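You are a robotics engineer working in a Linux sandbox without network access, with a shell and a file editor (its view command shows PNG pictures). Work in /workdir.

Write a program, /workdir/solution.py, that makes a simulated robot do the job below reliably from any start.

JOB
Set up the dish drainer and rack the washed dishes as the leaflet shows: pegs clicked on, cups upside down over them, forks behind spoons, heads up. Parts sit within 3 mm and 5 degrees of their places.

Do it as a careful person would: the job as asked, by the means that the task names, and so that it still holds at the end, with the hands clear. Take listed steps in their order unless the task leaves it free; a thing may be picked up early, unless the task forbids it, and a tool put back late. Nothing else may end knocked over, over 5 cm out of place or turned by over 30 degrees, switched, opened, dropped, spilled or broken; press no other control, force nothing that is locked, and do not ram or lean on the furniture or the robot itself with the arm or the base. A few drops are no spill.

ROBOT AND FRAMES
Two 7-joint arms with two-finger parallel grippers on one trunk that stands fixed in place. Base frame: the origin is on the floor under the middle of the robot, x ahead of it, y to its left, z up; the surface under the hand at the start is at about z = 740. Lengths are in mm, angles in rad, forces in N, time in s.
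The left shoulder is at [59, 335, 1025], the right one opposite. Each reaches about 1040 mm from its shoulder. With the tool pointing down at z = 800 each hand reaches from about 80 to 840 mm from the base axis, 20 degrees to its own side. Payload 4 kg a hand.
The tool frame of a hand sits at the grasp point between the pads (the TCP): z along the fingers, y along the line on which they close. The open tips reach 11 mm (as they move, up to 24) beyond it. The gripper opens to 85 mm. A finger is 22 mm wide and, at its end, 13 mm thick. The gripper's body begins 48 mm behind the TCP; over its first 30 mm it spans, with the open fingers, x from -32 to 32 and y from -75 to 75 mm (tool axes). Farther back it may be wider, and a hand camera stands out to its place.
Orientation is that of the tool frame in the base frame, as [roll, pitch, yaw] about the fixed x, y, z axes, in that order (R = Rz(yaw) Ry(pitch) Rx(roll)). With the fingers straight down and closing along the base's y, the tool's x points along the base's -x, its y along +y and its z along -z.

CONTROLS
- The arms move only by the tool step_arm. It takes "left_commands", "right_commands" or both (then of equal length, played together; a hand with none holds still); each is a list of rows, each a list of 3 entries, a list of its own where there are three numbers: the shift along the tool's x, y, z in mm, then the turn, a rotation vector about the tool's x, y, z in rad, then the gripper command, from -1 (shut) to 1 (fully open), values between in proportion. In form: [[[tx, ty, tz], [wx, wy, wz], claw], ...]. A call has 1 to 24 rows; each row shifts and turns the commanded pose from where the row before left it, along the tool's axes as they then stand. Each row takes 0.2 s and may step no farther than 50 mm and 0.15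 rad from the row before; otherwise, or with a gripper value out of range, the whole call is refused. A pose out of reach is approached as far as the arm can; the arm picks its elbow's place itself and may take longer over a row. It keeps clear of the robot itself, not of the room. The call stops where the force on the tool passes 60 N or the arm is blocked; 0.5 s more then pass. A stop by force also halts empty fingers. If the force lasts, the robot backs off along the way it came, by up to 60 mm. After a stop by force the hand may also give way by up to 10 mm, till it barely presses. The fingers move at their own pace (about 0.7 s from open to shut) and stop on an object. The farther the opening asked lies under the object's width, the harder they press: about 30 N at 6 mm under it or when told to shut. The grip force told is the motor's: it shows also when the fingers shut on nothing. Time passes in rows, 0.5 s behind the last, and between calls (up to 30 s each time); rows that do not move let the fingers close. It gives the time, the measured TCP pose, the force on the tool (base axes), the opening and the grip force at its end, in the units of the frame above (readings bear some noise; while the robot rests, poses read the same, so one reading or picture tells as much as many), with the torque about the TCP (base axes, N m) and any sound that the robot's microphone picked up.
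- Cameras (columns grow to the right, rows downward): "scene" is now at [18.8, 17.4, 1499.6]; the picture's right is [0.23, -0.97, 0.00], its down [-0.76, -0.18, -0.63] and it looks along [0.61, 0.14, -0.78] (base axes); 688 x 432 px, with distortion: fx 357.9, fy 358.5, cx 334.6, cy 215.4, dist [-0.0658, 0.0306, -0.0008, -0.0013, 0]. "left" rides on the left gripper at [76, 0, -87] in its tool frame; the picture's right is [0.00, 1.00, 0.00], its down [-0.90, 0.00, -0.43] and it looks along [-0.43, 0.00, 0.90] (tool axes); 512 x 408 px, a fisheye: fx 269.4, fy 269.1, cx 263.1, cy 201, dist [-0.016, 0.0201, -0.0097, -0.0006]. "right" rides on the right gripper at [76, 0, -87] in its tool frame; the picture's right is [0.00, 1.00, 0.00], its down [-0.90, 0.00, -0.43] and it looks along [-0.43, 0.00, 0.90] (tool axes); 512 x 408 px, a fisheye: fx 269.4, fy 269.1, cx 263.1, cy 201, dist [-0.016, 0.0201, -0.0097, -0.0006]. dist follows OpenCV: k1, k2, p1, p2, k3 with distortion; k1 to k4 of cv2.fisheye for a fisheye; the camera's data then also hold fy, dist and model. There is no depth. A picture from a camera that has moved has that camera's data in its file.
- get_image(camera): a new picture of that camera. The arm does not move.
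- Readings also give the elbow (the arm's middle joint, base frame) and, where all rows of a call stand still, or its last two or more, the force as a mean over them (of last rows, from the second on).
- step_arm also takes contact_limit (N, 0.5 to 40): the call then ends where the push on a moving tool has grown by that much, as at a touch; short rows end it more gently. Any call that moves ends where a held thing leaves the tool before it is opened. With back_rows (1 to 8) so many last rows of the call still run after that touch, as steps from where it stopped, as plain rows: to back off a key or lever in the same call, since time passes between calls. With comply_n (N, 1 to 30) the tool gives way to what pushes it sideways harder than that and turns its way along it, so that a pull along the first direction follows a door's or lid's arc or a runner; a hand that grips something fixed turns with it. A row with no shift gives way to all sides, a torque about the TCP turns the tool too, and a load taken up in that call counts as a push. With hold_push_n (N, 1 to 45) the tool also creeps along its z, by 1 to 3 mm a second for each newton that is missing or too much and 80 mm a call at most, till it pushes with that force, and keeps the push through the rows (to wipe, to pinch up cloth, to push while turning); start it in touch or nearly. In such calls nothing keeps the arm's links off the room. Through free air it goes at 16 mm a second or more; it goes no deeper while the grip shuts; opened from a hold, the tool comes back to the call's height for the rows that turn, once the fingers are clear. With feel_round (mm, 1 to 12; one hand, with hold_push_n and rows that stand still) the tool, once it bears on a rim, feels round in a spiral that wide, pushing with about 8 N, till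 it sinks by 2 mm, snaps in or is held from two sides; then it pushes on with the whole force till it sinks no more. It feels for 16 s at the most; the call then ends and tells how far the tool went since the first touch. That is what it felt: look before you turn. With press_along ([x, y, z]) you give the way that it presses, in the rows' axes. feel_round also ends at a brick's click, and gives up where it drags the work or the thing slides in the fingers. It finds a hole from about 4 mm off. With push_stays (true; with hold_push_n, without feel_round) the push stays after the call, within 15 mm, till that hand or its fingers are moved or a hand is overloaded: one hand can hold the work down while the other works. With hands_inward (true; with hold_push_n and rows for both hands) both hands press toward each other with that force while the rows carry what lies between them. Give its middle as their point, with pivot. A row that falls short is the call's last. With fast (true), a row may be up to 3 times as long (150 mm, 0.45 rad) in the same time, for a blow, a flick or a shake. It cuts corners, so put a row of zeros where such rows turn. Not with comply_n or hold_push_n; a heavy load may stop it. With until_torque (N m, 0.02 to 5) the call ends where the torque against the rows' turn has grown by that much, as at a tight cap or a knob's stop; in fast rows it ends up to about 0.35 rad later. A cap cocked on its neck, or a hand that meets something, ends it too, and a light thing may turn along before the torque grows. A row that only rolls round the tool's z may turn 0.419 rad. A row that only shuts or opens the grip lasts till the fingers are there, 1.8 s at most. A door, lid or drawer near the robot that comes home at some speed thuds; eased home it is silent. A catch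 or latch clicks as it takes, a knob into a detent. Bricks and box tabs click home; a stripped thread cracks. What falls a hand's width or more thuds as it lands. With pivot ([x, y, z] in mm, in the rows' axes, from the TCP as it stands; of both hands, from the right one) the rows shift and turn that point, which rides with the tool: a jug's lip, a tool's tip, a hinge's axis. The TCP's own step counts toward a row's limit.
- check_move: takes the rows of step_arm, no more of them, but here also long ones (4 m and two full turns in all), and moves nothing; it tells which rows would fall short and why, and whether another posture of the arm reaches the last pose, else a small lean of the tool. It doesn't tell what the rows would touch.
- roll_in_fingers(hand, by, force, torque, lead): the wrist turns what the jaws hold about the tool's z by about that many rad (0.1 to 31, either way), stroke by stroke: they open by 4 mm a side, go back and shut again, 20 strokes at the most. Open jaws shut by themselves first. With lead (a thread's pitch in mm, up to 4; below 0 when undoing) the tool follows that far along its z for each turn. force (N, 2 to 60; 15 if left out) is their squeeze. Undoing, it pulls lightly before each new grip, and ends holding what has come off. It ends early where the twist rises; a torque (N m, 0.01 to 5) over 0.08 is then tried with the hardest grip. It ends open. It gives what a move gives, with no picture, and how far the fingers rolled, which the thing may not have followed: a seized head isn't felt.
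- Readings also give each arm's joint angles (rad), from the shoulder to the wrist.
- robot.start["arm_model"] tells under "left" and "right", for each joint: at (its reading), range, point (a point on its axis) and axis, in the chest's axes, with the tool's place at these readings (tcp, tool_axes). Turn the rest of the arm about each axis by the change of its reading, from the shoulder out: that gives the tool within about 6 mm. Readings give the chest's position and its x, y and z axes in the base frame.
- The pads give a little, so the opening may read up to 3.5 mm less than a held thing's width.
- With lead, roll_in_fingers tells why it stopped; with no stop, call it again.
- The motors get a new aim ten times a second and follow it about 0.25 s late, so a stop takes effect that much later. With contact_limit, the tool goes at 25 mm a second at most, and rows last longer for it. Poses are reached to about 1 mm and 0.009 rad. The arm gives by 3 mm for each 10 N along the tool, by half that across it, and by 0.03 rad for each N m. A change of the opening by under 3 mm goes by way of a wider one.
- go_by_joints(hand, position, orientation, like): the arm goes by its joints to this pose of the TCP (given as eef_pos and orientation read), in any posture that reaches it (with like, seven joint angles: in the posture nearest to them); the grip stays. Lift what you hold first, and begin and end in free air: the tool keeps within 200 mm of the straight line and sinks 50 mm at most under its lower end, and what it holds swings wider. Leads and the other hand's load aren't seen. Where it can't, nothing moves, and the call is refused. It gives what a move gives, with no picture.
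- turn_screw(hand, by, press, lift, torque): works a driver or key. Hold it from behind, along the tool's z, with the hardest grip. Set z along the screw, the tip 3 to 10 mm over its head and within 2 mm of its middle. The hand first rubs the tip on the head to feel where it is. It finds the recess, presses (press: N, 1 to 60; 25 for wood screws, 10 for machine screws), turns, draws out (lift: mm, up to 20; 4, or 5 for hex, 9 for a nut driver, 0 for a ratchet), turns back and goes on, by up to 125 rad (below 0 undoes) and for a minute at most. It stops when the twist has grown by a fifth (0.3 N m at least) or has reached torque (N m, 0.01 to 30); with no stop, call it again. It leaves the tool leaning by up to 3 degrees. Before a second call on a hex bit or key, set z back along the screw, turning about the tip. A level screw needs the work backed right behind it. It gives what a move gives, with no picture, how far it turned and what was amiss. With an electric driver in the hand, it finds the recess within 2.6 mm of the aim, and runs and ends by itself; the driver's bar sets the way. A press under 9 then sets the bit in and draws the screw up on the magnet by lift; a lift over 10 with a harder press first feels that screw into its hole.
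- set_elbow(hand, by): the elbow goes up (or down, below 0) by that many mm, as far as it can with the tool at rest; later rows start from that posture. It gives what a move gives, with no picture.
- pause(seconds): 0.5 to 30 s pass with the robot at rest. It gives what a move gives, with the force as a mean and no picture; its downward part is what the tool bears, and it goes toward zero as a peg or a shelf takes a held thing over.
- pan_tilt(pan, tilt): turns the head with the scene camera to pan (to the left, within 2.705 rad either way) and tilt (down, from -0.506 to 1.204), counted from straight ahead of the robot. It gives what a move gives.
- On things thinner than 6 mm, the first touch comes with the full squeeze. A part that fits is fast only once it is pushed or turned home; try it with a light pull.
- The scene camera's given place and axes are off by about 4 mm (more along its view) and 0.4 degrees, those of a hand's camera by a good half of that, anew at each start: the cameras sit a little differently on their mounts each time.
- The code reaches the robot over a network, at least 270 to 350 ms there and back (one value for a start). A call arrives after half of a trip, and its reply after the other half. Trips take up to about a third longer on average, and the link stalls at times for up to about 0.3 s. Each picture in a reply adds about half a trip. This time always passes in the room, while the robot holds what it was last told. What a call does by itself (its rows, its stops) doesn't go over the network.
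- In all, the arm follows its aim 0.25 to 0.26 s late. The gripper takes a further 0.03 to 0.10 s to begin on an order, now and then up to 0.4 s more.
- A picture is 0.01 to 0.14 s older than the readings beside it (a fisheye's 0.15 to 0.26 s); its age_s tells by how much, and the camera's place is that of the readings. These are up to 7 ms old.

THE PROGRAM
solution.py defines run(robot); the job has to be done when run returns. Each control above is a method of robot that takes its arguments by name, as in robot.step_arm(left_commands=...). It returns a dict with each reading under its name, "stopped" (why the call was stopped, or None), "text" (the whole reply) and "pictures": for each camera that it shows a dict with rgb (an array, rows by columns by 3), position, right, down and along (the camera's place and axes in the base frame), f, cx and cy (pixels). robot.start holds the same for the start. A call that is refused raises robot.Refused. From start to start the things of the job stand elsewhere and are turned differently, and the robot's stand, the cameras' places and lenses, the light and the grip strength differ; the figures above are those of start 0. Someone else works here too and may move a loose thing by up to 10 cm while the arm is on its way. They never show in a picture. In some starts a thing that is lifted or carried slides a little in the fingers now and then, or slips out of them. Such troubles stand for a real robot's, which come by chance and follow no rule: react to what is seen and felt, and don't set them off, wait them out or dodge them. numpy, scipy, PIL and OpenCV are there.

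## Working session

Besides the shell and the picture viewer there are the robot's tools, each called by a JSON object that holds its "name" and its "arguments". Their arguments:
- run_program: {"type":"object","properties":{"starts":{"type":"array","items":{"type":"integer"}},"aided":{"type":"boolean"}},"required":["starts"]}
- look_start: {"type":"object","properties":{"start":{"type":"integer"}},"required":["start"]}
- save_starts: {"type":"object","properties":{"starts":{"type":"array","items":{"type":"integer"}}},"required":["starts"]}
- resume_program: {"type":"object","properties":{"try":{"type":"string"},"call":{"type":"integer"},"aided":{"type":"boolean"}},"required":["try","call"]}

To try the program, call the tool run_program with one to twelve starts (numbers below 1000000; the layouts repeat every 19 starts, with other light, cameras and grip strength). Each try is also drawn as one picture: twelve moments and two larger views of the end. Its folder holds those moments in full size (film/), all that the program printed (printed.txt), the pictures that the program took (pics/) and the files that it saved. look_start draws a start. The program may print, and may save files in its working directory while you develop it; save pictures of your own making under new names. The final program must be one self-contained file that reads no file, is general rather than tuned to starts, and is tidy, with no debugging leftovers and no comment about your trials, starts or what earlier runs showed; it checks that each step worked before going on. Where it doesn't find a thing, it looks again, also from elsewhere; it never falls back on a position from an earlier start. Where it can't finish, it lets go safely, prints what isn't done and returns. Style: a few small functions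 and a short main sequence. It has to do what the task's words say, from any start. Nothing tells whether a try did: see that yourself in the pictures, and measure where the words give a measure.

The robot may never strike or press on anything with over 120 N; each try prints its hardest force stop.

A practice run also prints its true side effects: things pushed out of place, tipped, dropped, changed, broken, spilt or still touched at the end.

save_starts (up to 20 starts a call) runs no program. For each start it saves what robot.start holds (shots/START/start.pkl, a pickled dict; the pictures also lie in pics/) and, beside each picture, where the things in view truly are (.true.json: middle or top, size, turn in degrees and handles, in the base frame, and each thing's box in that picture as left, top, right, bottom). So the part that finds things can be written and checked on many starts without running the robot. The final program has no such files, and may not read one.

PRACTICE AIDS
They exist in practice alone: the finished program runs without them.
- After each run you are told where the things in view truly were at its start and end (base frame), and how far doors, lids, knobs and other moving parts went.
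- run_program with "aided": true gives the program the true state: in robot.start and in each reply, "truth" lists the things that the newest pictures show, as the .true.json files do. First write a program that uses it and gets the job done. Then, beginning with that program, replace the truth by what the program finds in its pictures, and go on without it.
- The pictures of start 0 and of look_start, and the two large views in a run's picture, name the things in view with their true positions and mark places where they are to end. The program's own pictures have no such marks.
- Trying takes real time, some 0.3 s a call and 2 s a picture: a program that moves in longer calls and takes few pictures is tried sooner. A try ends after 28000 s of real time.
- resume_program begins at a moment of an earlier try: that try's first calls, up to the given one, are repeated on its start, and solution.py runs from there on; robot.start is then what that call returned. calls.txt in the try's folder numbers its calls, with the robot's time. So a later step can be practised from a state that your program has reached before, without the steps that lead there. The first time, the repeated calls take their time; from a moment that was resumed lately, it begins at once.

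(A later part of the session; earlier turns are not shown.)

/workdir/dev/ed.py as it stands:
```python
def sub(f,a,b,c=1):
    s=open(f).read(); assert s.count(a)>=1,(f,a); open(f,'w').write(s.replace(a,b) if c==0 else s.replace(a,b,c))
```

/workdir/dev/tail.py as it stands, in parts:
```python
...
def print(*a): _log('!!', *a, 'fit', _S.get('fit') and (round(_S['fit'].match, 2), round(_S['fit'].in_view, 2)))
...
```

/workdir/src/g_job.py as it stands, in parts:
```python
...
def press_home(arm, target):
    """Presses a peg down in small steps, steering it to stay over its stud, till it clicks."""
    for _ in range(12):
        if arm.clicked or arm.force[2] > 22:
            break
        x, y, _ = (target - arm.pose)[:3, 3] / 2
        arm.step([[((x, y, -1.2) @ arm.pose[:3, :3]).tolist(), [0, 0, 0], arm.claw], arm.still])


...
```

```bash
cd /workdir && cat src/d_arm.py src/e_plan.py
```

```text
# ---------------------------------------------------------------- the arms

UPPER_ARM, FOREARM, HAND = 420.8, 314.4, 309.5
JOINT_LOW = np.array([-3.05, -2.19, -3.05, 0.04, -3.05, -2.04, -3.05])
JOINT_HIGH = np.array([3.05, 2.19, 3.05, 2.53, 3.05, 2.04, 3.05])
DOWN = turn(x=180)


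def hand_pose(point, azimuth, lean):
    """Fingers down at the point, leaning towards the azimuth, with the camera on that side."""
    return shift(*point) @ turn(z=azimuth) @ turn(y=-lean) @ DOWN


def spin(axis, angles):
    """Rotation matrices about the y (1) or z (2) axis."""
    i, j = (axis + 1) % 3, (axis + 2) % 3
    matrices = np.zeros(np.shape(angles) + (3, 3))
    matrices[..., axis, axis] = 1
    matrices[..., i, i] = matrices[..., j, j] = np.cos(angles)
    matrices[..., j, i], matrices[..., i, j] = np.sin(angles), -np.sin(angles)
    return matrices


class Arm:
    def __init__(self, robot, side):
        self.robot, self.side = robot, side
        self.outward = 1 if side == 'left' else -1
        self.signs = np.array([-1, 1, 1, 1, 1, 1, 1] if side == 'left' else [1, 1, -1, 1, -1, 1, -1])
        self.shoulder = np.array(robot.start['chest position']) + (60, 330 * self.outward, 0)
        self.bias = np.zeros(3)
        self.claw, self.clicked = 1.0, False
        self.load = self.held = self.grasp = None
        self.read(robot.start)
        self.camera = inv(self.pose) @ camera_pose(robot.start['pictures'][side])

    def read(self, reply):
        self.pose = shift(*(reply[f'{self.side}_eef_pos'] + self.bias))
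        self.pose[:3, :3] = Rotation.from_euler('xyz', reply[f'{self.side}_orientation']).as_matrix()
        self.joints = np.array(reply[f'{self.side}_joint angles'])
        self.opening = reply[f'{self.side}_opening']
        self.force = np.array(reply[f'{self.side}_wrist_force'])
        if self.load:
            self.load.pose = self.pose @ self.held
        return reply

    @property
    def shape(self):
        return hand_shape(int(np.clip(round(self.opening), 0, 85)))

    def tool_pose(self, joints):
        a = joints * self.signs
        upper = spin(2, a[0]) @ spin(1, a[1]) @ spin(2, a[2])
        fore = upper @ spin(1, a[3])
        pose = np.eye(4)
        pose[:3, :3] = fore @ spin(2, a[4]) @ spin(1, a[5]) @ spin(2, a[6] + np.pi)
        pose[:3, 3] = self.shoulder + UPPER_ARM * upper[:, 2] + FOREARM * fore[:, 2] + HAND * pose[:3, 2]
        return pose

    def postures(self, pose):
        """Joint angles for the pose, for several places of the elbow and both of the wrist, and their strain."""
        swivel = np.radians(np.arange(-75, 76, 15))
        wrist = pose[:3, 3] - HAND * pose[:3, 2] - self.shoulder
        reach = norm(wrist)
        along = wrist / reach
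        up = np.array([0, 0, 1]) - along[2] * along
        aside = (np.outer(np.cos(swivel), up) + np.outer(np.sin(swivel), np.cross(along, up))) / norm(up)
        cosine = np.clip((UPPER_ARM ** 2 + reach ** 2 - FOREARM ** 2) / (2 * UPPER_ARM * reach), -1, 1)
        elbow = cosine * along + np.sqrt(1 - cosine ** 2) * aside
        a = np.zeros((len(swivel), 7))
        a[:, 0], a[:, 1] = np.arctan2(elbow[:, 1], elbow[:, 0]), np.arccos(elbow[:, 2].clip(-1, 1))
        axes = spin(2, a[:, 0]) @ spin(1, a[:, 1])
        fore = np.einsum('nji,nj->ni', axes, wrist - UPPER_ARM * elbow)
        a[:, 2], a[:, 3] = np.arctan2(fore[:, 1], fore[:, 0]), np.arctan2(norm(fore[:, :2], axis=1), fore[:, 2])
        rest = (axes @ spin(2, a[:, 2]) @ spin(1, a[:, 3])).transpose(0, 2, 1) @ pose[:3, :3]
        a[:, 4], a[:, 5] = np.arctan2(rest[:, 1, 2], rest[:, 0, 2]), np.arccos(rest[:, 2, 2].clip(-1, 1))
        a[:, 6] = np.arctan2(-rest[:, 2, 1], rest[:, 2, 0])
        flipped = a * (1, 1, 1, 1, 1, -1, 1) - np.pi * np.sign(a) * (0, 0, 0, 0, 1, 0, 1)
        joints = np.r_[a, flipped] * self.signs
        margin = np.minimum(joints - JOINT_LOW, JOINT_HIGH - joints)
        strain = (np.tile(swivel, 2) ** 2 + 3 * (ramp(-margin / (.6, .4, .6, .45, .8, .5, .9), -1, 0) ** 2).sum(1)
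                  + 4 * ramp(-joints[:, 3], -0.9, -0.2) ** 2 + 2 * ramp(-np.abs(joints[:, 5]), -0.45, 0) ** 2
                  + 2 * ramp(-self.outward * np.arctan2(wrist[1], wrist[0]), 0.5, 1.5))
        return joints, np.where((margin > (.1, .1, .1, .06, .2, .1, .2)).all(1) & (joints[:, 3] > 0.25), strain, np.inf)

    def posture(self, poses, near=None, weight=0.1):
        """The easiest joint angles at the first pose from which the others are reached too, and their strain."""
        options = [self.postures(pose) for pose in poses]
        joints = options[0][0]
        strain = np.max([strain + 100 * (np.abs(other - joints).max(1) > 2) for other, strain in options], axis=0)
        near = self.joints if near is None else near
        strain = strain + weight * np.abs(joints - near).sum(1) + 2.5 * (joints[:, 5] * near[5] < 0)
        return joints[strain.argmin()], strain.min() if strain.min() < 100 else np.inf

    def step(self, rows, **options):
        reply = self.read(self.robot.step_arm(**{f'{self.side}_commands': rows}, **options))
        self.clicked |= 'snap' in reply['text']
        return reply

    @property
    def still(self):
        return [[0, 0, 0], [0, 0, 0], self.claw]

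    def wait(self, count=1):
        self.step([self.still] * count)

    def glide(self, target, stride=30.0, touch=None):
        """Goes straight to the target; tells whether it was stopped on the way."""
        while True:
            total = untwist(inv(self.pose) @ target)
            count = int(max(norm(total[:3]) / stride, norm(total[3:]) / 6)) + 1
            rows = [[(turn(*-total[3:] * i / count)[:3, :3] @ total[:3] / count).tolist(),
                     np.radians(total[3:] / count).tolist(), self.claw] for i in range(count)]
            rows.append(self.still)
            stopped = self.step(rows[:24], **({'contact_limit': touch} if touch else {}))['stopped']
            if stopped or len(rows) <= 25:
                return bool(stopped)

    def go(self, target, stride=30.0, within=2.5, touch=None):
        """Goes straight to the target through free air."""
        for attempt in range(3):
            if self.glide(between(self.pose, target, 0.7) if attempt else target, stride, touch):
                raise Trouble(f'the {self.side} hand was stopped on its way')
            distance, angle = gap(self.pose, target)
            if distance < within and angle < 1:
                return
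        if distance > 4 or angle > 2:
            raise Trouble(f'the {self.side} hand fell short')

    def swing(self, pose, joints, splits=3):
        """Goes to the pose by the joints; where the robot finds no way, in shorter parts, and these straight at last."""
        angles = Rotation.from_matrix(pose[:3, :3]).as_euler('xyz')
        try:
            reply = self.robot.go_by_joints(hand=self.side, position=(pose[:3, 3] - self.bias).tolist(),
                                            orientation=angles.tolist(), like=joints.tolist())
        except self.robot.Refused:
            if not splits:
                return self.go(pose)
            halfway = (self.joints + joints) / 2
            self.swing(self.tool_pose(halfway), halfway, splits - 1)
            return self.swing(pose, joints, splits - 1)
        if self.read(reply)['stopped']:
            raise Trouble(f'the {self.side} arm was stopped: {reply["stopped"]}')

    def jaws(self, opening):
        self.claw = float(np.clip(opening / 42.5 - 1, -1, 1))
        self.wait()

    def open_for(self, grasp):
        self.grasp = grasp
        self.jaws(grasp.opening)

    def look(self):
        data = self.robot.get_image(camera=self.side)['pictures'][self.side]
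        return Picture(data, self.pose @ self.camera, (self.shape, self.pose))


# ---------------------------------------------------------------- planning

BACK_OFF = 45.0
OVERHEAD = 90.0


def clearance(bodies, things, limit=40.0):
    """The least distance of the bodies, each a (shape, pose), from the table and the things."""
    points = np.concatenate([moved(pose, shape.skin) for shape, pose in bodies])
    least = min(limit, points[:, 2].min() - TABLE)
    for thing in things:
        near = ((points - thing.middle) ** 2).sum(1) < (thing.kind.shape.radius + max(least, 0)) ** 2
        if near.any():
            least = min(least, thing.kind.shape.distance(moved(inv(thing.pose), points[near]), max(least, 0.1)))
    return least


def bodies_at(arm, pose):
    return [(arm.shape, pose)] + ([(arm.load.kind.shape, pose @ arm.held)] if arm.load else [])


def height_of(bodies):
    return min(moved(pose, shape.corners)[:, 2].min() for shape, pose in bodies) - TABLE


def raised(arm, pose, height, give=None):
    """The pose higher up, and nearer to the shoulder (by give at most) where the arm's reach asks for that."""
    wrist = moved(pose, (0, 0, -HAND)) + (0, 0, height) - arm.shoulder
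    spread = norm(wrist[:2])
    inward = np.clip(spread - np.sqrt(max(690 ** 2 - wrist[2] ** 2, 0)), 0, give or 0.7 * max(height - 40, 0))
    return shift(*-wrist[:2] / spread * inward, height) @ pose


def is_clear(arm, start, end, things):
    """Whether the straight way is free, or at least not tighter than its start."""
    distance, angle = gap(start, end)
    length, done = distance + 4 * angle, 0.0
    room = clearance(bodies_at(arm, start), things)
    least = min(room, 8) - 2
    while done < length and room > least:
        done = min(done + max(room, 5), length)
        room = clearance(bodies_at(arm, between(start, end, done / length)), things)
    return room > least


def route(arm, target, joints, things):
    """Free poses over the hand and over the target, between which the arm can swing by its joints."""
    @functools.cache
    def escape(end, height, inward):
        pose, near = (target, joints) if end else (arm.pose, arm.joints)
        towards = (arm.shoulder - pose[:3, 3])[:2]
        top = shift(*towards / norm(towards) * inward) @ raised(arm, pose, height)
        top_joints, strain = arm.posture([top], near, 3)
        if (strain < np.inf and height_of(bodies_at(arm, top)) > OVERHEAD - 1
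                and clearance(bodies_at(arm, top), things) > 25 and is_clear(arm, pose, top, things)):
            return top, top_joints if end or height or inward else arm.joints

    def free(first, last):
        for share in np.linspace(0, 1, int(np.abs(last - first).max() / 0.1) + 3)[1:-1]:
            bodies, margin = bodies_at(arm, arm.tool_pose(first + share * (last - first))), 25 * np.sin(np.pi * share)
            if height_of(bodies) < OVERHEAD - 10 or clearance(bodies, things, 50) < 20 + margin:
                return False
        return True

    offsets = list(itertools.product((0, 30, 60, 100, 150, 220), (0, 70, 160)))
    for first, last in sorted(itertools.product(offsets, repeat=2), key=lambda pair: sum(pair[0] + pair[1])):
        rise, fall = escape(0, *first), escape(1, *last)
        if rise and fall and free(rise[1], fall[1]):
            return rise[0], *fall
    raise Trouble(f'no free way for the {arm.side} arm')


def travel(arm, target, things, near=None):
    """Takes the hand, with what it holds, over the things to the target, in a posture near the given one."""
    things = [thing for thing in things if thing is not arm.load]
    joints, strain = arm.posture([target]) if near is None else arm.posture([target], near, 3)
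    if strain == np.inf:
        raise Trouble(f"out of the {arm.side} arm's reach")
    distance, angle = gap(arm.pose, target)
    if distance < 100 and angle < 25 and np.abs(joints - arm.joints).max() < 0.7:
        if is_clear(arm, arm.pose, target, things) or is_clear(arm, target, arm.pose, things):
            return arm.go(target)
    rise, fall, fall_joints = route(arm, target, joints, things)
    if gap(arm.pose, rise)[0] > 1:
        arm.go(rise, within=6)
    arm.swing(fall, fall_joints)
    if gap(fall, target)[0] > 1:
        arm.go(target)


@dataclass(eq=False)
class Grasp:
    """The tool's pose on a thing, the thing's width there, and the openings before and after holding it."""
    pose: np.ndarray
    width: float
    opening: float
    release: float
    cost: float = 0.0

    @property
    def taking(self):
        return hand_shape(self.opening, self.width)

    @property
    def leaving(self):
        return hand_shape(self.release, self.width)


def pinch(frame, inset, width, opening, release, cost=0.0):
    """A grasp with the finger tips inset mm beyond the origin of the frame."""
    return Grasp(frame @ shift(z=inset - finger_tip(width)), width, opening, release, cost)


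def usual_grasps(kind):
    if kind is RACK:
        return [pinch(hand_pose((-32, 0, 58), 0, lean), 14, 69, 82, 78, abs(lean - 20) / 60) for lean in (10, 20, 30, 40)]
    if kind is HOLDER:
        outside = [pinch(hand_pose((0, -lean / 3, 62), 90, lean), 14, 58, 80, 68, abs(lean) / 40)
                   for lean in (-30, -15, 0, 15, 30, 45, 55)]
        dividers = [pinch(hand_pose((-13.75, 0, 78), 0, lean) @ shift(x=11 - 10.5 * np.cos(np.radians(lean))),
                          10.5 * np.sin(np.radians(lean)), 38, 54, 50, 3) for lean in (35, 45)]
        return outside + dividers
    if kind is PEG:
        return [pinch(hand_pose((0, 0, 36), 0, lean), 13, 14.5, 32, 26, abs(lean) / 20) for lean in (0, 15, 30)]
    if kind is PLATE:
        return [pinch(hand_pose((-58, 0, 19), 0, 50) @ turn(z=side), 5, 4, 15, 12) for side in (90, -90)]
    if kind is CUP:
        base = [pinch(turn(x=180) @ hand_pose((0, 0, -16), 0, lean), 13, 51, 74, 63, abs(lean - 20) / 30)
                for lean in (0, 15, 30, 45)]
        return base + [pinch(hand_pose((0, 0, 58), 0, lean), 12, 57, 78, 74, lean / 30) for lean in (0, 20)]
    return [pinch(hand_pose((depth, 0, 90), 0, lean), 0, 11.4, 28, 18, abs(lean - 70) / 10 + 2 - depth)
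            for lean in (65, 70, 75) for depth in (1.5, -1.5)]


def awkward_grasps(kind):
    """More grasps, for things that have fallen over or lie close to others."""
    if kind is RACK:
        return [pinch(hand_pose((-32, 0, 58), 0, lean), 14, 69, 82, 78, 3) for lean in (-20, -5, 55, 70)]
    if kind is HOLDER:
        return [pinch(hand_pose((0, -37, 50), 90, lean), 14, 58, 80, 68, 3) for lean in (70, 90)]
    if kind is PEG:
        return [pinch(hand_pose((0, 0, z), 0, lean), inset, 14.5, 28, 24, 3 - inset / 4)
                for z, lean, inset in ((36, 45, 6), (32, 62, 0.5), (32, 72, 2), (32, 95, 5))]
    if kind is PLATE:
        return [pinch(hand_pose((-58, 0, 19), 0, lean) @ turn(z=90), 5, 4, 15, 12, 3) for lean in (42, 60)]
    if kind is CUP:
        return [pinch(turn(x=180) @ hand_pose((0, 0, -20), 0, 60), 10, 51, 70, 63, 3),
                pinch(hand_pose((0, 0, 58), 0, 85), 12, 57, 78, 74, 3)]
    return [pinch(hand_pose((depth, 0, z), 0, lean), 0, 11.4, 20, 17, 4)
            for z, lean, depth in ((90, 75, -0.5), (90, 60, -2.5), (90, 90, 2), (65, 90, 2), (40, 90, 2), (15, 90, 2))]


@functools.lru_cache(maxsize=None)
def grasps_of(kind, awkward):
    grasps = usual_grasps(kind) + awkward * awkward_grasps(kind)
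    return grasps + [replace(grasp, pose=grasp.pose @ turn(z=180), cost=grasp.cost + 3) for grasp in awkward * grasps]


def symmetries(kind):
    return [turn(z=angle) for angle in range(0, 360, 15 if kind in TURNED else 180)]


@dataclass
class Hold:
    """A way to have the hand at a thing: its pose, the joints there and the cost."""
    pose: np.ndarray = None
    joints: np.ndarray = None
    cost: float = np.inf


def best_hold(arm, kind, pose, grip, hand, things, lift=70.0, least=0.5):
    """The easiest way to have the hand at grip on a thing at the pose, in reach and clear, also backed off or raised."""
    options = []
    if kind in CUTLERY:
        things = [thing for thing in things if not (thing.placed and thing.kind in CUTLERY)]
    for tool in [pose @ symmetry @ grip for symmetry in symmetries(kind)]:
        wrist = moved(tool, (0, 0, -HAND))
        if norm(wrist - arm.shoulder) < UPPER_ARM + FOREARM and wrist[2] > TABLE + 90:
            path = [tool, tool @ shift(z=-BACK_OFF), raised(arm, tool, lift)]
            options.append((Hold(tool, *arm.posture(path, weight=0.02)), path))
    best = Hold()
    for hold, path in sorted(options, key=lambda option: option[0].cost):
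        if hold.cost >= best.cost:
            break
        room = 20.0
        for tool in [path[0]] + [between(path[0], end, share) for end in path[1:] for share in (0.3, 0.6, 1)]:
            room = min(room, clearance([(hand, tool)], things, room))
            if room < least:
                break
        else:
            hold.cost += 16 / (room + 2) - 16 / 22
            best = min(best, hold, key=lambda option: option.cost)
    return best


@dataclass
class Plan:
    """An arm takes a thing with a grasp. It sets it down at a stop, or hands it over there, or goes to the goal."""
    cost: float = np.inf
    thing: Thing = None
    arm: Arm = None
    grasp: Grasp = None
    stop: np.ndarray = None
    taker: tuple = None


def hand_as_thing(shape, pose):
    return Thing(Kind('hand', 0, '', shape, []), pose)


def costs_at(ways, kind, pose, things, taking):
    """The cost of each way, an (arm, grasp), to take or to leave a thing at the pose; hopeless ways are left out."""
    costs = {(arm, grasp): best_hold(arm, kind, pose, grasp.pose, grasp.taking if taking else grasp.leaving, things).cost
             + grasp.cost / 2 for arm, grasp in ways}
    return dict(sorted(((way, cost) for way, cost in costs.items() if cost < np.inf), key=lambda item: item[1]))


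def direct_plan(thing, picks, puts):
    return min([Plan(picks[way] + puts[way], thing, *way) for way in picks if way in puts] + [Plan()],
               key=lambda plan: plan.cost)


def handover_plan(thing, picks, puts, things, spot):
    """One hand holds the thing level over the spot, and the other takes it from there."""
    best = Plan()
    for (giver, first), (taker, second) in itertools.product(list(picks)[:5], list(puts)[:8]):
        if giver is taker or first.pose[:3, 2] @ second.pose[:3, 2] > 0.1:
            continue
        for height in (200, 260, 320):
            cost = picks[giver, first] + puts[taker, second] + 4 + height / 150
            stop = shift(*spot[:2], TABLE + height) @ turn(x=90 * taker.outward * np.sign(second.pose[2, 2]))
            give = best_hold(giver, thing.kind, stop, first.pose, first.leaving, things, 0, 15) if cost < best.cost else Hold()
            if give.cost < np.inf:
                others = things + [hand_as_thing(first.leaving, give.pose)]
                cost += (give.cost + best_hold(taker, thing.kind, stop, second.pose, second.taking, others, 0).cost) / 3
                best = min(best, Plan(cost, thing, giver, first, stop, (taker, second)), key=lambda plan: plan.cost)
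    return best


def free_stands(kind, things, spots, near):
    """For the free ones of the spots, nearest first, the poses in which a thing of the kind can be let go there."""
    stances = [(shift(z=4) @ FLAT, FULL_TURN)] if kind in CUTLERY else kind.stances + kind.mishaps
    for spot in sorted(spots, key=lambda spot: norm(spot - near)):
        if all(other.kind.shape.distance(moved(inv(other.pose), [spot + (0, 0, 10)]), 200) > kind.shape.radius + 15
               for other in things):
            yield [shift(*spot) @ turn(z=yaw) @ stance for stance, headings in stances for yaw in range(*headings, 45)]


def stopover_plan(thing, picks, puts, things, spots):
    """Sets the thing down on a free spot, from where it can be taken to the goal."""
    best, kind = Plan(), thing.kind
    for stops in itertools.islice(free_stands(kind, things, spots, (thing.middle + (1040, 0, 1480)) / 3), 12):
        for stop in stops:
            leave = costs_at(list(picks)[:4], kind, stop, things, False)
            take = costs_at(list(puts)[:6], kind, stop, things, True) if leave else {}
            if take:
                first, second = direct_plan(thing, picks, leave), direct_plan(thing, take, puts)
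                plan = Plan(first.cost + second.cost + 3, thing, first.arm, first.grasp, stop)
                best = min(best, plan, key=lambda option: option.cost)
        if best.cost < np.inf:
            break
    return best


def plan_for(scene, candidates, goal):
    """The easiest way to get one of the candidates to the goal; harder ways are only weighed if need be."""
    kind, spot = candidates[0].kind, moved(scene.the(DRAINER).pose, (-170, 0, 0)) * (1, 0.5, 1)

    def rounds():
        for awkward in (False, True):
            ways = list(itertools.product(scene.arms, grasps_of(kind, awkward)))
            puts = costs_at(ways, kind, goal, scene.others(*candidates), False)
            starts = [(thing, costs_at(ways, kind, thing.pose, scene.others(thing), True)) for thing in candidates]
            yield [direct_plan(thing, picks, puts) for thing, picks in starts], 9 + 3 * awkward
            yield [handover_plan(thing, picks, puts, scene.others(thing), spot) for thing, picks in starts], 14
        yield [stopover_plan(thing, picks, puts, scene.others(thing), scene.spots) for thing, picks in starts], np.inf

    best = Plan()
    for plans, good_enough in rounds():
        best = min([best] + plans, key=lambda plan: plan.cost)
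        if best.cost < good_enough:
            return best
    return None
```

```bash
cd /workdir && cat src/f_scene.py; cat dev/build.py; cat dev/tail.py
```

```text
# ---------------------------------------------------------------- keeping track of the things

GROUPS = [[PLATE], [CUP], [HOLDER], CUTLERY, [PEG], [RACK]]
HEAD_VIEWS = [(0.1, 0.82), (0.45, 0.85), (-0.35, 0.85), (0.1, 0.6), (0.1, 1.1)]
STUD_VIEWS = [(-16, -50, 70, 55, 300), (-66, -100, 70, 0, 230), (-166, 100, 35, 0, 230), (-66, 0, -70, 0, 340),
              (-66, 50, -70, 40, 230)]
SEARCH_VIEWS = [(0, 60), (70, 0), (-70, 0), (0, 5), (60, 55), (-60, 55)]


class Scene:
    """The robot and what it knows of the things on the table."""

    def __init__(self, robot):
        self.robot = robot
        self.arms = [Arm(robot, side) for side in ('left', 'right')]
        self.things, self.lost, self.spots = [], [], []
        self.handled = self.head_view = None
        self.head_error = np.eye(4)

    def the(self, kind):
        return next((thing for thing in self.things if thing.kind is kind), None)

    def others(self, *these):
        return [thing for thing in self.things if thing not in these]

    def loose(self):
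        return [thing for thing in self.others(*[arm.load for arm in self.arms]) if not thing.placed]

    def riders(self):
        """The drainer and all that has its place on it."""
        return [thing for thing in self.things if thing.placed and thing.kind not in (LEAFLET, REST)]

    def lose(self, thing):
        self.things.remove(thing)
        self.lost.append(thing)

    def head_picture(self, view=HEAD_VIEWS[0], arm=None):
        if view != self.head_view:
            self.robot.pan_tilt(pan=view[0], tilt=view[1])
            self.head_view = view
        data = self.robot.get_image(camera='scene')['pictures']['scene']
        return Picture(data, camera_pose(data) @ self.head_error, arm and (arm.shape, arm.pose))


def group_of(kind):
    return next(group for group in GROUPS if kind in group)


def park(scene, *arms):
    for arm in arms:
        pose = hand_pose((200, 560 * arm.outward, TABLE + 340), 45 * arm.outward, 0)
        if gap(arm.pose, pose)[0] > 30:
            travel(arm, pose, scene.things)


def view_of(arm, point, azimuth, lean, distance):
    """A tool pose from which the hand's camera looks at the point; the azimuth counts from the shoulder's view."""
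    x, y, _ = point - arm.shoulder
    pose = hand_pose(point, np.degrees(np.arctan2(y, x)) + azimuth, lean)
    return raised(arm, shift(*point - moved(pose @ arm.camera, (0, 0, distance))) @ pose, 0, 150)


def find_drainer(scene):
    for view in HEAD_VIEWS:
        picture = scene.head_picture(view)
        find_things(picture, [[DRAINER]], scene.things)
        if scene.things:
            drainer = scene.the(DRAINER)
            scene.things.append(Thing(LEAFLET, find_leaflet(picture, drainer).pose, placed=True))
            drainer.placed = True
            return picture
    raise Trouble('the drainer is nowhere to be seen')


def calibrate(scene, head_picture):
    """Finds how the cameras sit and where the drainer stands, from pictures of its studs."""
    drainer, sightings = scene.the(DRAINER), []
    for number, arm in enumerate(scene.arms):
        for x, y, azimuth, lean, distance in STUD_VIEWS:
            point = moved(drainer.pose, (x, y * arm.outward, STUD_TOP))
            with contextlib.suppress(Trouble):
                travel(arm, view_of(arm, point, azimuth * arm.outward, lean, distance), scene.things)
                picture = arm.look()
                sightings += [(number, picture, *spot) for spot in stud_spots(picture, drainer)]
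        park(scene, arm)

    def misses(x):
        stand, errors = drainer.pose @ twist([x[0], x[1], 0, 0, 0, x[2]]), x[3:].reshape(2, 9)
        pixels = [picture.project(moved(stand, top), shift(*errors[number, 6:]) @ picture.pose @ twist(errors[number, :6]))
                  - pixel for number, picture, top, pixel in sightings]
        return np.r_[np.ravel(pixels), (0.25 * errors / np.repeat([4, 0.4, 1.5], 3)).ravel()]

    result = least_squares(misses, np.zeros(21), loss='soft_l1', f_scale=0.4)
    result = least_squares(misses, result.x, loss='cauchy', f_scale=0.6)
    if len(sightings) < 16 or np.median(np.abs(result.fun)) > 0.6:
        raise Trouble('the studs do not show clearly')
    drainer.pose = drainer.pose @ twist([*result.x[:2], 0, 0, 0, result.x[2]])
    for arm, error in zip(scene.arms, result.x[3:].reshape(2, 9)):
        arm.camera, arm.bias, arm.pose = arm.camera @ twist(error[:6]), error[6:], shift(*error[6:]) @ arm.pose
    seen = fit_standing(head_picture, DRAINER, drainer.pose, [], 25, 2).pose
    slack = np.array([4, 4, 10, 0.4, 0.4, 0.4])
    start = refine([head_picture], DRAINER, seen, head_picture.pose, slack, []).pose
    scene.head_error = inv(head_picture.pose) @ drainer.pose @ inv(start) @ head_picture.pose


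def review(scene, picture, things):
    """Fits the things anew where the picture shows them well, and gives up as lost those that are gone."""
    for thing in things:
        others, grain = scene.others(thing), picture.pixel_size(thing.middle)
        in_view = picture.outline(thing.kind.shape, thing.pose, others)[2]
        if in_view < 0.3:
            continue
        fit, kind = best_reading(picture, thing.kind, thing.pose, others, 14, 8)
        if in_view < 0.55:
            if fit.match > 0.7 and kind is thing.kind and grain < min(2, thing.grain / 3):
                thing.pose, thing.grain = fit.pose, 3 * grain
        elif fit.match < (0.5 if in_view > 0.8 and not thing.fallen else 0.35):
            scene.lose(thing)
        elif grain < 1.5 * thing.grain or gap(thing.pose, fit.pose)[0] > 4 * grain:
            thing.kind, thing.pose, thing.grain = kind, fit.pose, grain if grain < 2 else np.inf


def look_at(scene, point, azimuth, lean, distance):
    """A picture of the point from the hand on its side."""
    right = int(point[1] < 0)
    park(scene, scene.arms[1 - right])
    travel(scene.arms[right], view_of(scene.arms[right], point, azimuth, lean, distance), scene.things)
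    return scene.arms[right].look()


def look_closely(scene):
    """Shows a hand's camera the things that only the head has seen."""
    for thing in sorted(scene.loose(), key=lambda thing: -thing.middle[1]):
        if thing in scene.things and thing.grain == np.inf:
            with contextlib.suppress(Trouble):
                picture = look_at(scene, thing.middle, 0, 20, 300)
                review(scene, picture, [other for other in scene.loose() if picture.pixel_size(other.middle) < 2])
            if thing in scene.things and thing.grain == np.inf:
                scene.lose(thing)


def look_for(scene, group, point):
    """Looks round the point from three sides for the missing things of the group, however they may lie."""
    pictures = []
    for azimuth, lean in SEARCH_VIEWS:
        if len(pictures) < 3:
            with contextlib.suppress(Trouble):
                pictures.append(look_at(scene, np.r_[point[:2], TABLE + 30], azimuth, lean, 330))
                review(scene, pictures[-1], [other for other in scene.loose() if norm(other.middle - point) < 200])
    while len(pictures) == 3 and missing(group, scene.things):
        thing = find_fallen(pictures, group, point, scene.things)
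        if not thing:
            break
        scene.things.append(thing)


def look_for_lost(scene, searches=5):
    while scene.lost and searches:
        thing = scene.lost.pop()
        if missing(group_of(thing.kind), scene.things):
            look_for(scene, group_of(thing.kind), thing.middle)
            searches -= 1


def move_drainer(scene, motion):
    for thing in scene.riders():
        thing.pose = motion @ thing.pose


def follow_drainer(scene, picture, reach=12, angle=3, least=0.0):
    """Fits the drainer together with what stands firmly on it, and tells whether the fit holds.
    If it does, and is off by more than least, all on the drainer moves along."""
    drainer = scene.the(DRAINER)
    firm = [thing for thing in scene.riders() if thing.kind not in (PLATE, FORK, SPOON)]
    whole = replace(DRAINER, shape=Assembly([(thing.kind.shape, inv(drainer.pose) @ thing.pose) for thing in firm]))
    spans = PLANAR * np.repeat([reach, angle], 3)
    fit = track(picture, whole, drainer.pose, shift(*drainer.middle), spans, scene.others(*firm))
    if fit.match > 0.5 and fit.in_view > 0.08 and np.dot(gap(fit.pose, drainer.pose), (1, 2)) > least:
        move_drainer(scene, fit.pose @ inv(drainer.pose))
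    return fit.match > 0.5 or fit.in_view < 0.08


def follow_stud(scene, picture, place):
    """Corrects the drainer's pose by the stud at the place, if that shows."""
    top = moved(scene.the(DRAINER).pose, (*place[:2, 3], STUD_TOP))
    pixel = stud_spot(picture, top)
    if pixel is not None:
        move_drainer(scene, shift(*picture.point_at(pixel, top) - top))


def drainer_has_moved(scene, picture):
    """Looks for the drainer far and wide in a picture of the head's."""
    before = scene.the(DRAINER).pose
    follow_drainer(scene, picture, 105, 30, 9)
    return scene.the(DRAINER).pose is not before


def survey(scene):
    """Looks from one place after another till all things are found."""
    for view in HEAD_VIEWS:
        park(scene, *scene.arms)
        picture = scene.head_picture(view)
        drainer_has_moved(scene, picture)
        review(scene, picture, scene.loose())
        look_for_lost(scene)
        for mishaps in (False, False, True):
            find_things(picture, GROUPS, scene.things, mishaps)
        look_closely(scene)
        look_for_lost(scene)
        if not any(missing(group, scene.things) for group in GROUPS):
            return


def sweep(scene, kind):
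    """Goes over the whole table with the hands' cameras, for things of the kind."""
    for y, x in itertools.product((130, 400, -130, -400), (-150, 120)):
        if missing(group_of(kind), scene.things):
            look_for(scene, group_of(kind), moved(scene.the(DRAINER).pose, (x, y, 0)))


def cutlery_rest(things):
    """The rest, which lies under the row of cutlery."""
    row = np.array([[*thing.middle[:2], heading(thing.pose)] for thing in things if thing.kind in CUTLERY] or [[0, 0, 0]])
    return Thing(REST, shift(*row.mean(0)[:2], TABLE) @ turn(z=np.median(row[:, 2])), placed=True)


def table_spots(things):
    """Places among the things, which are surely on the table."""
    hull = ConvexHull([thing.middle[:2] for thing in things]).equations
    spots = [spot for spot in WORK_AREA if (spot[:2] % 40 < 20).all() and (hull @ (*spot[:2], 1)).max() < -15]
    return spots + [np.r_[thing.middle[:2], TABLE] for thing in things]


import sys,glob,base64,argparse
a=argparse.ArgumentParser(); a.add_argument('--final',action='store_true'); a.add_argument('--ck'); a.add_argument('--n',type=int,default=99); a.add_argument('--skip',default=''); a.add_argument('-v',action='store_true'); a.add_argument('--tail',default='dev/tail.py')
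a.add_argument('--drop',default=''); a.add_argument('--only',action='store_true')
a.add_argument('--exp'); a=a.parse_args()
s=''.join(open(f).read() for f in sorted(glob.glob('/workdir/src/[a-y]_*.py')))
if not a.final:
    s+=open(a.tail).read()+f"\n_RESUME={base64.b64encode(open(a.ck,'rb').read()) if a.ck else None!r}\n_COUNT={a.n}\n_SKIP={a.skip.split(',')!r}\n_VERBOSE={a.v}\n_DROP={a.drop.split()!r}\n_ONLY={a.only}\n"
if a.exp: s+=open(a.exp).read()
open('/workdir/solution.py','w').write(s); compile(s,'solution.py','exec')


# ================= development tail
import pickle as _pk, time as _time, base64 as _b64, traceback as _tb
np.set_printoptions(suppress=True, precision=1, linewidth=200)
_KINDS = {k.name: k for k in (DRAINER, LEAFLET, REST, PLATE, CUP, HOLDER, FORK, SPOON, PEG, RACK)}
_S = {'calls': 0, 'time': 0.0, 'scene': None, 'pic': 0}
_LOG = []
def _log(*a): _LOG.append(' '.join(map(str, [f"[{_S['calls']} {_S['time']:.0f}s]", *a])).replace('np.float64', '').replace('array', '') + '\n')
class _Proxy:
    def __init__(s, r): s.r = r; s.start = r.start; s.Refused = r.Refused
    def __getattr__(s, name):
        def call(**k):
            rep = getattr(s.r, name)(**k); _S['calls'] += 1; _S['time'] = rep.get('time_s', _S['time'])
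            extra = {a: (np.round(b, 2) if a == 'press_along' else b) for a, b in k.items() if 'commands' not in a} if name == 'step_arm' else {}
            extra_text = [l for l in rep['text'].split('\n') if any(w in l.lower() for w in ('sound', 'click', 'thud', 'felt', 'feel', 'sank', 'slid', 'heard'))]
            if (rep.get('stopped') and 'as much as was asked' not in rep['stopped']) or [l for l in extra_text if 'stopped' not in l] or __import__('sys')._getframe(2).f_code.co_name == 'press_home': _log('   ~', name, extra, (rep.get('stopped') or '').split(';')[0][-60:], [l for l in extra_text if 'stopped' not in l], *[(np.array(rep[a.side + '_eef_pos']) - _S['tg'], np.array(rep[a.side + '_wrist_force'])) for a in _S['scene'].arms if a.side + '_commands' in k and 'tg' in _S])
            if 'hold_push_n' in extra and _VERBOSE: print(rep['text'])
            return rep
        return call
def _state(sc):
    return dict(things=[(t.kind.name, t.pose, t.placed, t.grain, t.fallen) for t in sc.things], spots=sc.spots, head=sc.head_error,
                arms=[(a.camera, a.bias, a.claw, sc.things.index(a.load) if a.load in sc.things else None, a.held) for a in sc.arms], grasps=[a.grasp and (a.grasp.pose, a.grasp.width, a.grasp.opening, a.grasp.release) for a in sc.arms], calls=_S['calls'])
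def _restore(sc, st):
    sc.things = [Thing(_KINDS[n], *r) for n, *r in st['things']]; sc.spots = st['spots']; sc.head_error = st['head']; _S['calls'] = st['calls'] + 1
    for a, (a.camera, a.bias, a.claw, i, a.held) in zip(sc.arms, st['arms']):
        a.load = None if i is None else sc.things[i]; a.read(sc.robot.start)
    for a, g in zip(sc.arms, st.get('grasps', ())): a.grasp = g and Grasp(*g)
def _keep(pic, side, arm=None):
    _S['pic'] += 1; pic.calls = _S['calls']
    import sys
    d = dict(pic.data); d['rgb'] = cv2.imencode('.png', d['rgb'])[1]
    _pk.dump(dict(data=d, pose=pic.pose, side=side, tool=arm and arm.pose, opening=arm and arm.opening, state=_state(_S['scene']),
                  where=[sys._getframe(i).f_code.co_name for i in (2, 3, 4)]), open(f"p{_S['calls']:04d}.pkl", 'wb'))
    return pic
_glide = Arm.glide
def _glide2(s, target, stride=30.0, touch=None):
    r = _glide(s, target, stride, touch)
    if r and (touch != 4 or s.load and s.load.kind is PEG): _log('   touch' if touch == 4 else '   STOP', s.side, 'at', s.pose[:3, 3], 'rel', untwist(inv(target) @ s.pose), 'F', s.force, 'open', round(s.opening, 1))
    return r
Arm.glide = _glide2
_look = Arm.look
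Arm.look = lambda s: _keep(_look(s), s.side, s)
_head = Scene.head_picture
Scene.head_picture = lambda s, view=HEAD_VIEWS[0], arm=None: _keep(_head(s, view, arm), 'scene', arm)
def _wrap(name, before=None, after=None):
    f = globals()[name]
    def g(*a, **k):
        b = before and before(*a, **k); t = _time.time()
        r = f(*a, **k)
        after and after(r, b, _time.time() - t, *a, **k)
        return r
    globals()[name] = g
def _desc(t): return f"{t.kind.name}@{t.middle.round()}"
_ls = least_squares
def least_squares(*a, **k):
    r = _S['ls'] = _ls(*a, **k); return r
_wrap('calibrate', None, lambda r, b, t, sc, p: _log('calib', len(_S['ls'].fun), round(np.sqrt(np.mean(_S['ls'].fun[:-18] ** 2)), 2), _S['ls'].x[:3], [round(norm(a.bias), 1) for a in sc.arms], untwist(sc.head_error), 'tray', sc.things[0].pose[:2, 3], round(heading(sc.things[0].pose), 2)))
_wrap('survey', None, lambda r, b, t, sc: _log('survey', len(sc.things), f'{t:.0f}s'))
def _gi(k, g): return next(i for i, h in enumerate(grasps_of(k, True)) if np.allclose(h.pose, g.pose))
_wrap('plan_for', None, lambda r, b, t, *a: _log('PLAN', *((_desc(r.thing), r.arm.side, 'grasp', _gi(r.thing.kind, r.grasp), f'cost {r.cost:.1f}', 'stop' * (r.stop is not None), r.taker and _gi(r.thing.kind, r.taker[1])) if r else ['none']), f'{t:.0f}s'))
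_wrap('find_fallen', lambda pics, *a: _pk.dump(dict(calls=[p.calls for p in pics], kind=a[0][0].name, point=a[1], state=_state(_S['scene'])), open(f"ff{_S['calls']:04d}_{len(a[2])}.pkl", 'wb')), lambda r, b, t, pics, k, pt, th: _log('FALLEN', k[0].name, 'near', pt.round(), '->', r and (_desc(r), 'up', r.pose[2, :3].round(2).tolist()), f'{t:.0f}s'))
_wrap('review', lambda sc, p, th: [(t, t.kind, t.pose) for t in th], lambda r, b, t, sc, p, th: _log('  review', *[f"{k.name[:5]}:" + ('GONE' if x not in sc.things else '-' if x.pose is q else f'{gap(q, x.pose)[0]:.1f}' + '!' * (x.kind is not k)) for x, k, q in b]))
_wrap('close_on', None, lambda r, b, t, arm, th, g, tg: _log('  closed', round(arm.opening, 1), 'of', g.width, 'slide', untwist(arm.held @ g.pose), 'F', arm.force))
def _fit(r, b, f): return f'{untwist(inv(f) @ r.pose @ inv(b) @ f)} match {r.match:.2f} view {r.in_view:.2f}'
_wrap('check_load', lambda sc, arm, p: arm.load.pose, lambda r, b, t, sc, arm, p: _log('  load', _fit(_S['fit'], b, arm.pose), f'open {arm.opening:.1f}'))
_wrap('follow_drainer', lambda sc, *a: sc.things[0].pose, lambda r, b, t, sc, *a: _log('  head' if len(a) > 1 else '  host', _fit(_S['fit'], b, b), 'now', sc.things[0].pose[:2, 3], round(heading(sc.things[0].pose), 2), f'{t:.0f}s'))
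_wrap('follow_stud', lambda sc, *a: sc.things[0].pose, lambda r, b, t, sc, *a: _log('  stud', (sc.things[0].pose - b)[:2, 3]))
_wrap('track', None, lambda r, b, t, *a: _S.update(fit=r))
_wrap('check_place', lambda sc, a, th, st, pl: th.pose, lambda r, b, t, sc, a, th, st, pl: _log('  place', _fit(_S['fit'], sc.the(st.host).pose @ pl, sc.the(st.host).pose @ shift(*pl[:3, 3])), 'dr', moved(b, th.kind.shape.middle) - th.middle))
_wrap('seat', lambda arm, ab, tg, k, n: (_S.update(tg=tg[:3, 3]), _S['calls'])[1], lambda r, b, t, arm, ab, tg, k, n: _log('  seat', r, 'calls', _S['calls'] - b, 'to', arm.pose[:3, 3] - tg[:3, 3], f'{gap(arm.pose, tg)[1]:.1f}deg F', arm.force))
def _checkpoint(sc): _pk.dump(_state(sc), open(f"ck{_S['calls']:04d}.pkl", 'wb')); _log('checkpoint', f"real {_time.time() - _T0:.0f}s")
_wrap('fill', lambda sc, *a: _checkpoint(sc))
_wrap('clear_hands', lambda sc: _log('CLEAR', [(a.load and a.load.kind.name, round(a.opening, 1), a.pose[:3, 3]) for a in sc.arms]))
_take = take
_RNG = np.random.default_rng(int(_time.time()))
def take(sc, arm, thing, grasp):
    _take(sc, arm, thing, grasp)
    if thing.kind.name.split()[-1] in _DROP and not thing.fallen:
        _DROP.remove(thing.kind.name.split()[-1])
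        to = (sc.things[0].middle - thing.middle)[:2]; to = to / norm(to) * _RNG.uniform(0, 70)
        up = shift(*to, max(100 - height_of(bodies_at(arm, arm.pose)), 0)) @ arm.pose
        arm.glide(shift(z=up[2, 3] - arm.pose[2, 3]) @ arm.pose)
        a, tilt = _RNG.uniform(0, 6.3), _RNG.uniform(0, 1) * {CUP: 60, HOLDER: 45}.get(thing.kind, 25)
        arm.glide(nudged(up, shift(*up[:3, 3]), [0, 0, 0, tilt * np.cos(a), tilt * np.sin(a), 0]))
        _log('DROP', _desc(thing), f'tilt {tilt:.0f}')
        arm.jaws(85); arm.wait(3)
        if thing.kind is PLATE: arm.glide(arm.pose @ shift(z=-40))
        arm.jaws(0); raise Trouble('dropped on purpose')
_T0 = _time.time()
_print = print
def print(*a): _log('!!', *a, 'fit', _S.get('fit') and (round(_S['fit'].match, 2), round(_S['fit'].in_view, 2)))
def run(robot):
    proxy = _Proxy(robot)
    if _RESUME:
        proxy.start = dict(robot.pause(seconds=0.5))
        dummy = dict(position=np.array([0, 0, 1500.]), right=[0, -1, 0], down=[-1, 0, 0], along=[0, 0, -1], rgb=np.zeros((50, 50, 3), np.uint8), f=100, fy=100, cx=25, cy=25, dist=[0] * 5, model='p')
        proxy.start['pictures'] = dict(left=dummy, right=dummy)
    sc = _S['scene'] = Scene(proxy)
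    try:
        if _RESUME: _restore(sc, _pk.loads(_b64.b64decode(_RESUME)))
        else: prepare(sc)
        if not sc.the(REST): sc.things.append(cutlery_rest(sc.things))
        n = 0
        if 'experiment' in globals(): experiment(sc)
        while _ONLY and _DROP:
            kind = next(k for k in _KINDS.values() if k.name.endswith(_DROP[0])); left = len(_DROP)
            try:
                thing = _RNG.choice([t for t in sc.loose() if t.kind is kind and not t.fallen]); sc.handled = thing
                arm, grasp = next(iter(costs_at(itertools.product(sc.arms, grasps_of(kind, False)), kind, thing.pose, sc.others(thing), True)))
                take(sc, arm, thing, grasp)
            except (Trouble, StopIteration, ValueError) as e:
                print(e); _DROP[:] = _DROP[len(_DROP) == left:]
                with contextlib.suppress(Trouble):
                    clear_hands(sc); look_for_lost(sc)
        for step in STEPS:
            for place in step.places:
                if any(t.placed and t.kind is step.kind and norm(t.pose[:3, 3] - (sc.the(step.host).pose @ place)[:3, 3]) < 10 for t in sc.things): continue
                if n < _COUNT and step.kind.name not in _SKIP and not _ONLY: fill(sc, step, place); n += 1
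        _checkpoint(sc)
        clear_hands(sc)
        _log('FINISHED')
    except Exception:
        _log(_tb.format_exc()[-700:])
    open('log.txt', 'w').write(''.join(_LOG)); _print(''.join(l for l in _LOG if any(w in l for w in ('!!', 'STOP', 'FINI', 'Trace', 'thud', 'FALLEN')))[-900:])
```

```bash
cd /workdir && sed -i 's/    for _ in range(12):\n        if arm.clicked/XX/' src/g_job.py && python - <<'E'
import sys; sys.path.insert(0,'dev')
from ed import sub
sub('src/g_job.py','    for _ in range(12):\n        if arm.clicked','    for _ in range(20):\n        if arm.clicked')
E
grep -n "range(20)" src/g_job.py; python dev/build.py; cat dev/lg.sh
```

```text
108:    for _ in range(20):
#!/bin/bash
# lg.sh RUN_startN lo hi [pattern-to-drop]
awk -v lo=$2 -v hi=$3 '{n=substr($1,2)+0} n>=lo && n<=hi' runs/$1/log.txt | grep -v "${4:-  head\|checkpoint}" | sed 's/step_arm {.*}//; s/-0\. /0 /g; s/  */ /g' | cut -c1-170
019_start2: first complete job (by resumes). dev/dry.py = kinematic dry run over layouts (V=1, K=kinds); all layouts planned OK.
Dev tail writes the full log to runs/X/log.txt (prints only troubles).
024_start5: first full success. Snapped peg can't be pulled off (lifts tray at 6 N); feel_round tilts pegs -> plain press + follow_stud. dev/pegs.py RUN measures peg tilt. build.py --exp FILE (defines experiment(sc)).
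```

{"name": "run_program", "arguments": {"starts": [1,8,3,7]}}

```text
start 1: the simulator could not run this start; take another

start 8: the simulator could not run this start; take another

start 3: the simulator could not run this start; take another

start 7: the simulator could not run this start; take another
```

```bash
cd /workdir; free -m; df -h /workdir /tmp | cat; ls runs | tail -8; du -sh runs; ps aux --sort=-%mem | head -8; python -c "import solution; print('import ok')"
```

```text
               total        used        free      shared  buff/cache   available
Mem:            3987         363        3383          13         466        3623
Swap:              0           0           0
Filesystem      Size  Used Avail Use% Mounted on
/dev/vda        252G  2.6G   79G   4% /
/dev/vda        252G  2.6G   79G   4% /
026_start1
027_start0
027_start1
028_start1
029_start1
029_start3
029_start7
029_start8
1.2G	runs
USER       PID %CPU %MEM    VSZ   RSS TTY      STAT START   TIME COMMAND
root         1  0.4  0.3  68968 14088 ?        S<Ll 15:48   1:20 /process_api --firecracker-init --addr 0.0.0.0:2024 --max-ws-buffer-size 32768 --block-local-connections --log-vsock-port 5002 --control-vsock-port 5001 --listen-vsock-port 2024 --tcp-readiness-only --auth-required
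agent      644  0.0  0.1   6004  5024 ?        Ss   15:49   0:00 bash /dev/fd/3
agent     4123  0.0  0.1   7112  4228 ?        R    20:54   0:00 ps aux --sort=-%mem
agent     4113  0.0  0.0   6004  3288 ?        S    20:54   0:00 bash /dev/fd/3
agent     4124  0.0  0.0   7696  3180 ?        S    20:54   0:00 head -8
agent     4114  0.0  0.0   5744  2800 ?        S    20:54   0:00 bash /dev/fd/3
import ok
```

```bash
cd /workdir && for d in runs/029_*; do echo $d; ls -la $d | head -8; ls $d | wc -l; ls -lat $d | head -5; done; du -sh runs/029_*
```

```text
runs/029_start1
total 31724
drwxr-xr-x  4 agent agent   4096 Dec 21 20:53 .
drwxr-xr-x 46 agent agent   4096 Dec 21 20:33 ..
drwxr-xr-x  2 agent agent  32768 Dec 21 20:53 .link
-rw-r--r--  1 agent agent  17133 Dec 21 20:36 ck0038.pkl
-rw-r--r--  1 agent agent  17460 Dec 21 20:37 ck0067.pkl
-rw-r--r--  1 agent agent  17787 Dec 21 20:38 ck0095.pkl
-rw-r--r--  1 agent agent  17794 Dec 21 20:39 ck0134.pkl
118
total 31724
drwxr-xr-x  2 agent agent  32768 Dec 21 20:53 .link
-rw-r--r--  1 agent agent  17795 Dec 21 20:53 ck0477.pkl
drwxr-xr-x  4 agent agent   4096 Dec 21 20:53 .
-rw-r--r--  1 agent agent 312185 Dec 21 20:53 p0477.pkl
runs/029_start3
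total 29100
drwxr-xr-x  4 agent agent   4096 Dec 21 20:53 .
drwxr-xr-x 46 agent agent   4096 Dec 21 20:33 ..
drwxr-xr-x  2 agent agent  24576 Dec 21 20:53 .link
-rw-r--r--  1 agent agent  16755 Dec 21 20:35 ck0039.pkl
-rw-r--r--  1 agent agent  17082 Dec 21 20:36 ck0066.pkl
-rw-r--r--  1 agent agent  17409 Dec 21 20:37 ck0098.pkl
-rw-r--r--  1 agent agent  17416 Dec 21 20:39 ck0134.pkl
106
total 29100
drwxr-xr-x  2 agent agent  24576 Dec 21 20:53 .link
-rw-r--r--  1 agent agent  17703 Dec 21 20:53 log.txt
-rw-r--r--  1 agent agent    901 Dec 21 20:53 printed.txt
drwxr-xr-x  4 agent agent   4096 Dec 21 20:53 .
runs/029_start7
total 31348
drwxr-xr-x  4 agent agent   4096 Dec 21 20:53 .
drwxr-xr-x 46 agent agent   4096 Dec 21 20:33 ..
drwxr-xr-x  2 agent agent  32768 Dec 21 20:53 .link
-rw-r--r--  1 agent agent  17133 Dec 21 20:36 ck0040.pkl
-rw-r--r--  1 agent agent  17460 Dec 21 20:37 ck0068.pkl
-rw-r--r--  1 agent agent  17787 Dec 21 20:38 ck0096.pkl
-rw-r--r--  1 agent agent  17794 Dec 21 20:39 ck0131.pkl
118
total 31348
drwxr-xr-x  2 agent agent  32768 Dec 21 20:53 .link
-rw-r--r--  1 agent agent 279537 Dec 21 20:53 p0473.pkl
drwxr-xr-x  4 agent agent   4096 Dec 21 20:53 .
drwxr-xr-x  2 agent agent  12288 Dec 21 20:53 pics
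runs/029_start8
total 34296
drwxr-xr-x  4 agent agent   4096 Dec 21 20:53 .
drwxr-xr-x 46 agent agent   4096 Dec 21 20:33 ..
drwxr-xr-x  2 agent agent  32768 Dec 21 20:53 .link
-rw-r--r--  1 agent agent  17565 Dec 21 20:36 ck0040.pkl
-rw-r--r--  1 agent agent  17892 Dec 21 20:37 ck0068.pkl
-rw-r--r--  1 agent agent  18219 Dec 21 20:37 ck0097.pkl
-rw-r--r--  1 agent agent  18226 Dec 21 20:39 ck0138.pkl
123
total 34296
drwxr-xr-x  2 agent agent  32768 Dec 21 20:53 .link
-rw-r--r--  1 agent agent 341730 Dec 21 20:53 p0501.pkl
drwxr-xr-x  4 agent agent   4096 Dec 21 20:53 .
drwxr-xr-x  2 agent agent  12288 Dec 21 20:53 pics
64M	runs/029_start1
58M	runs/029_start3
63M	runs/029_start7
69M	runs/029_start8
```

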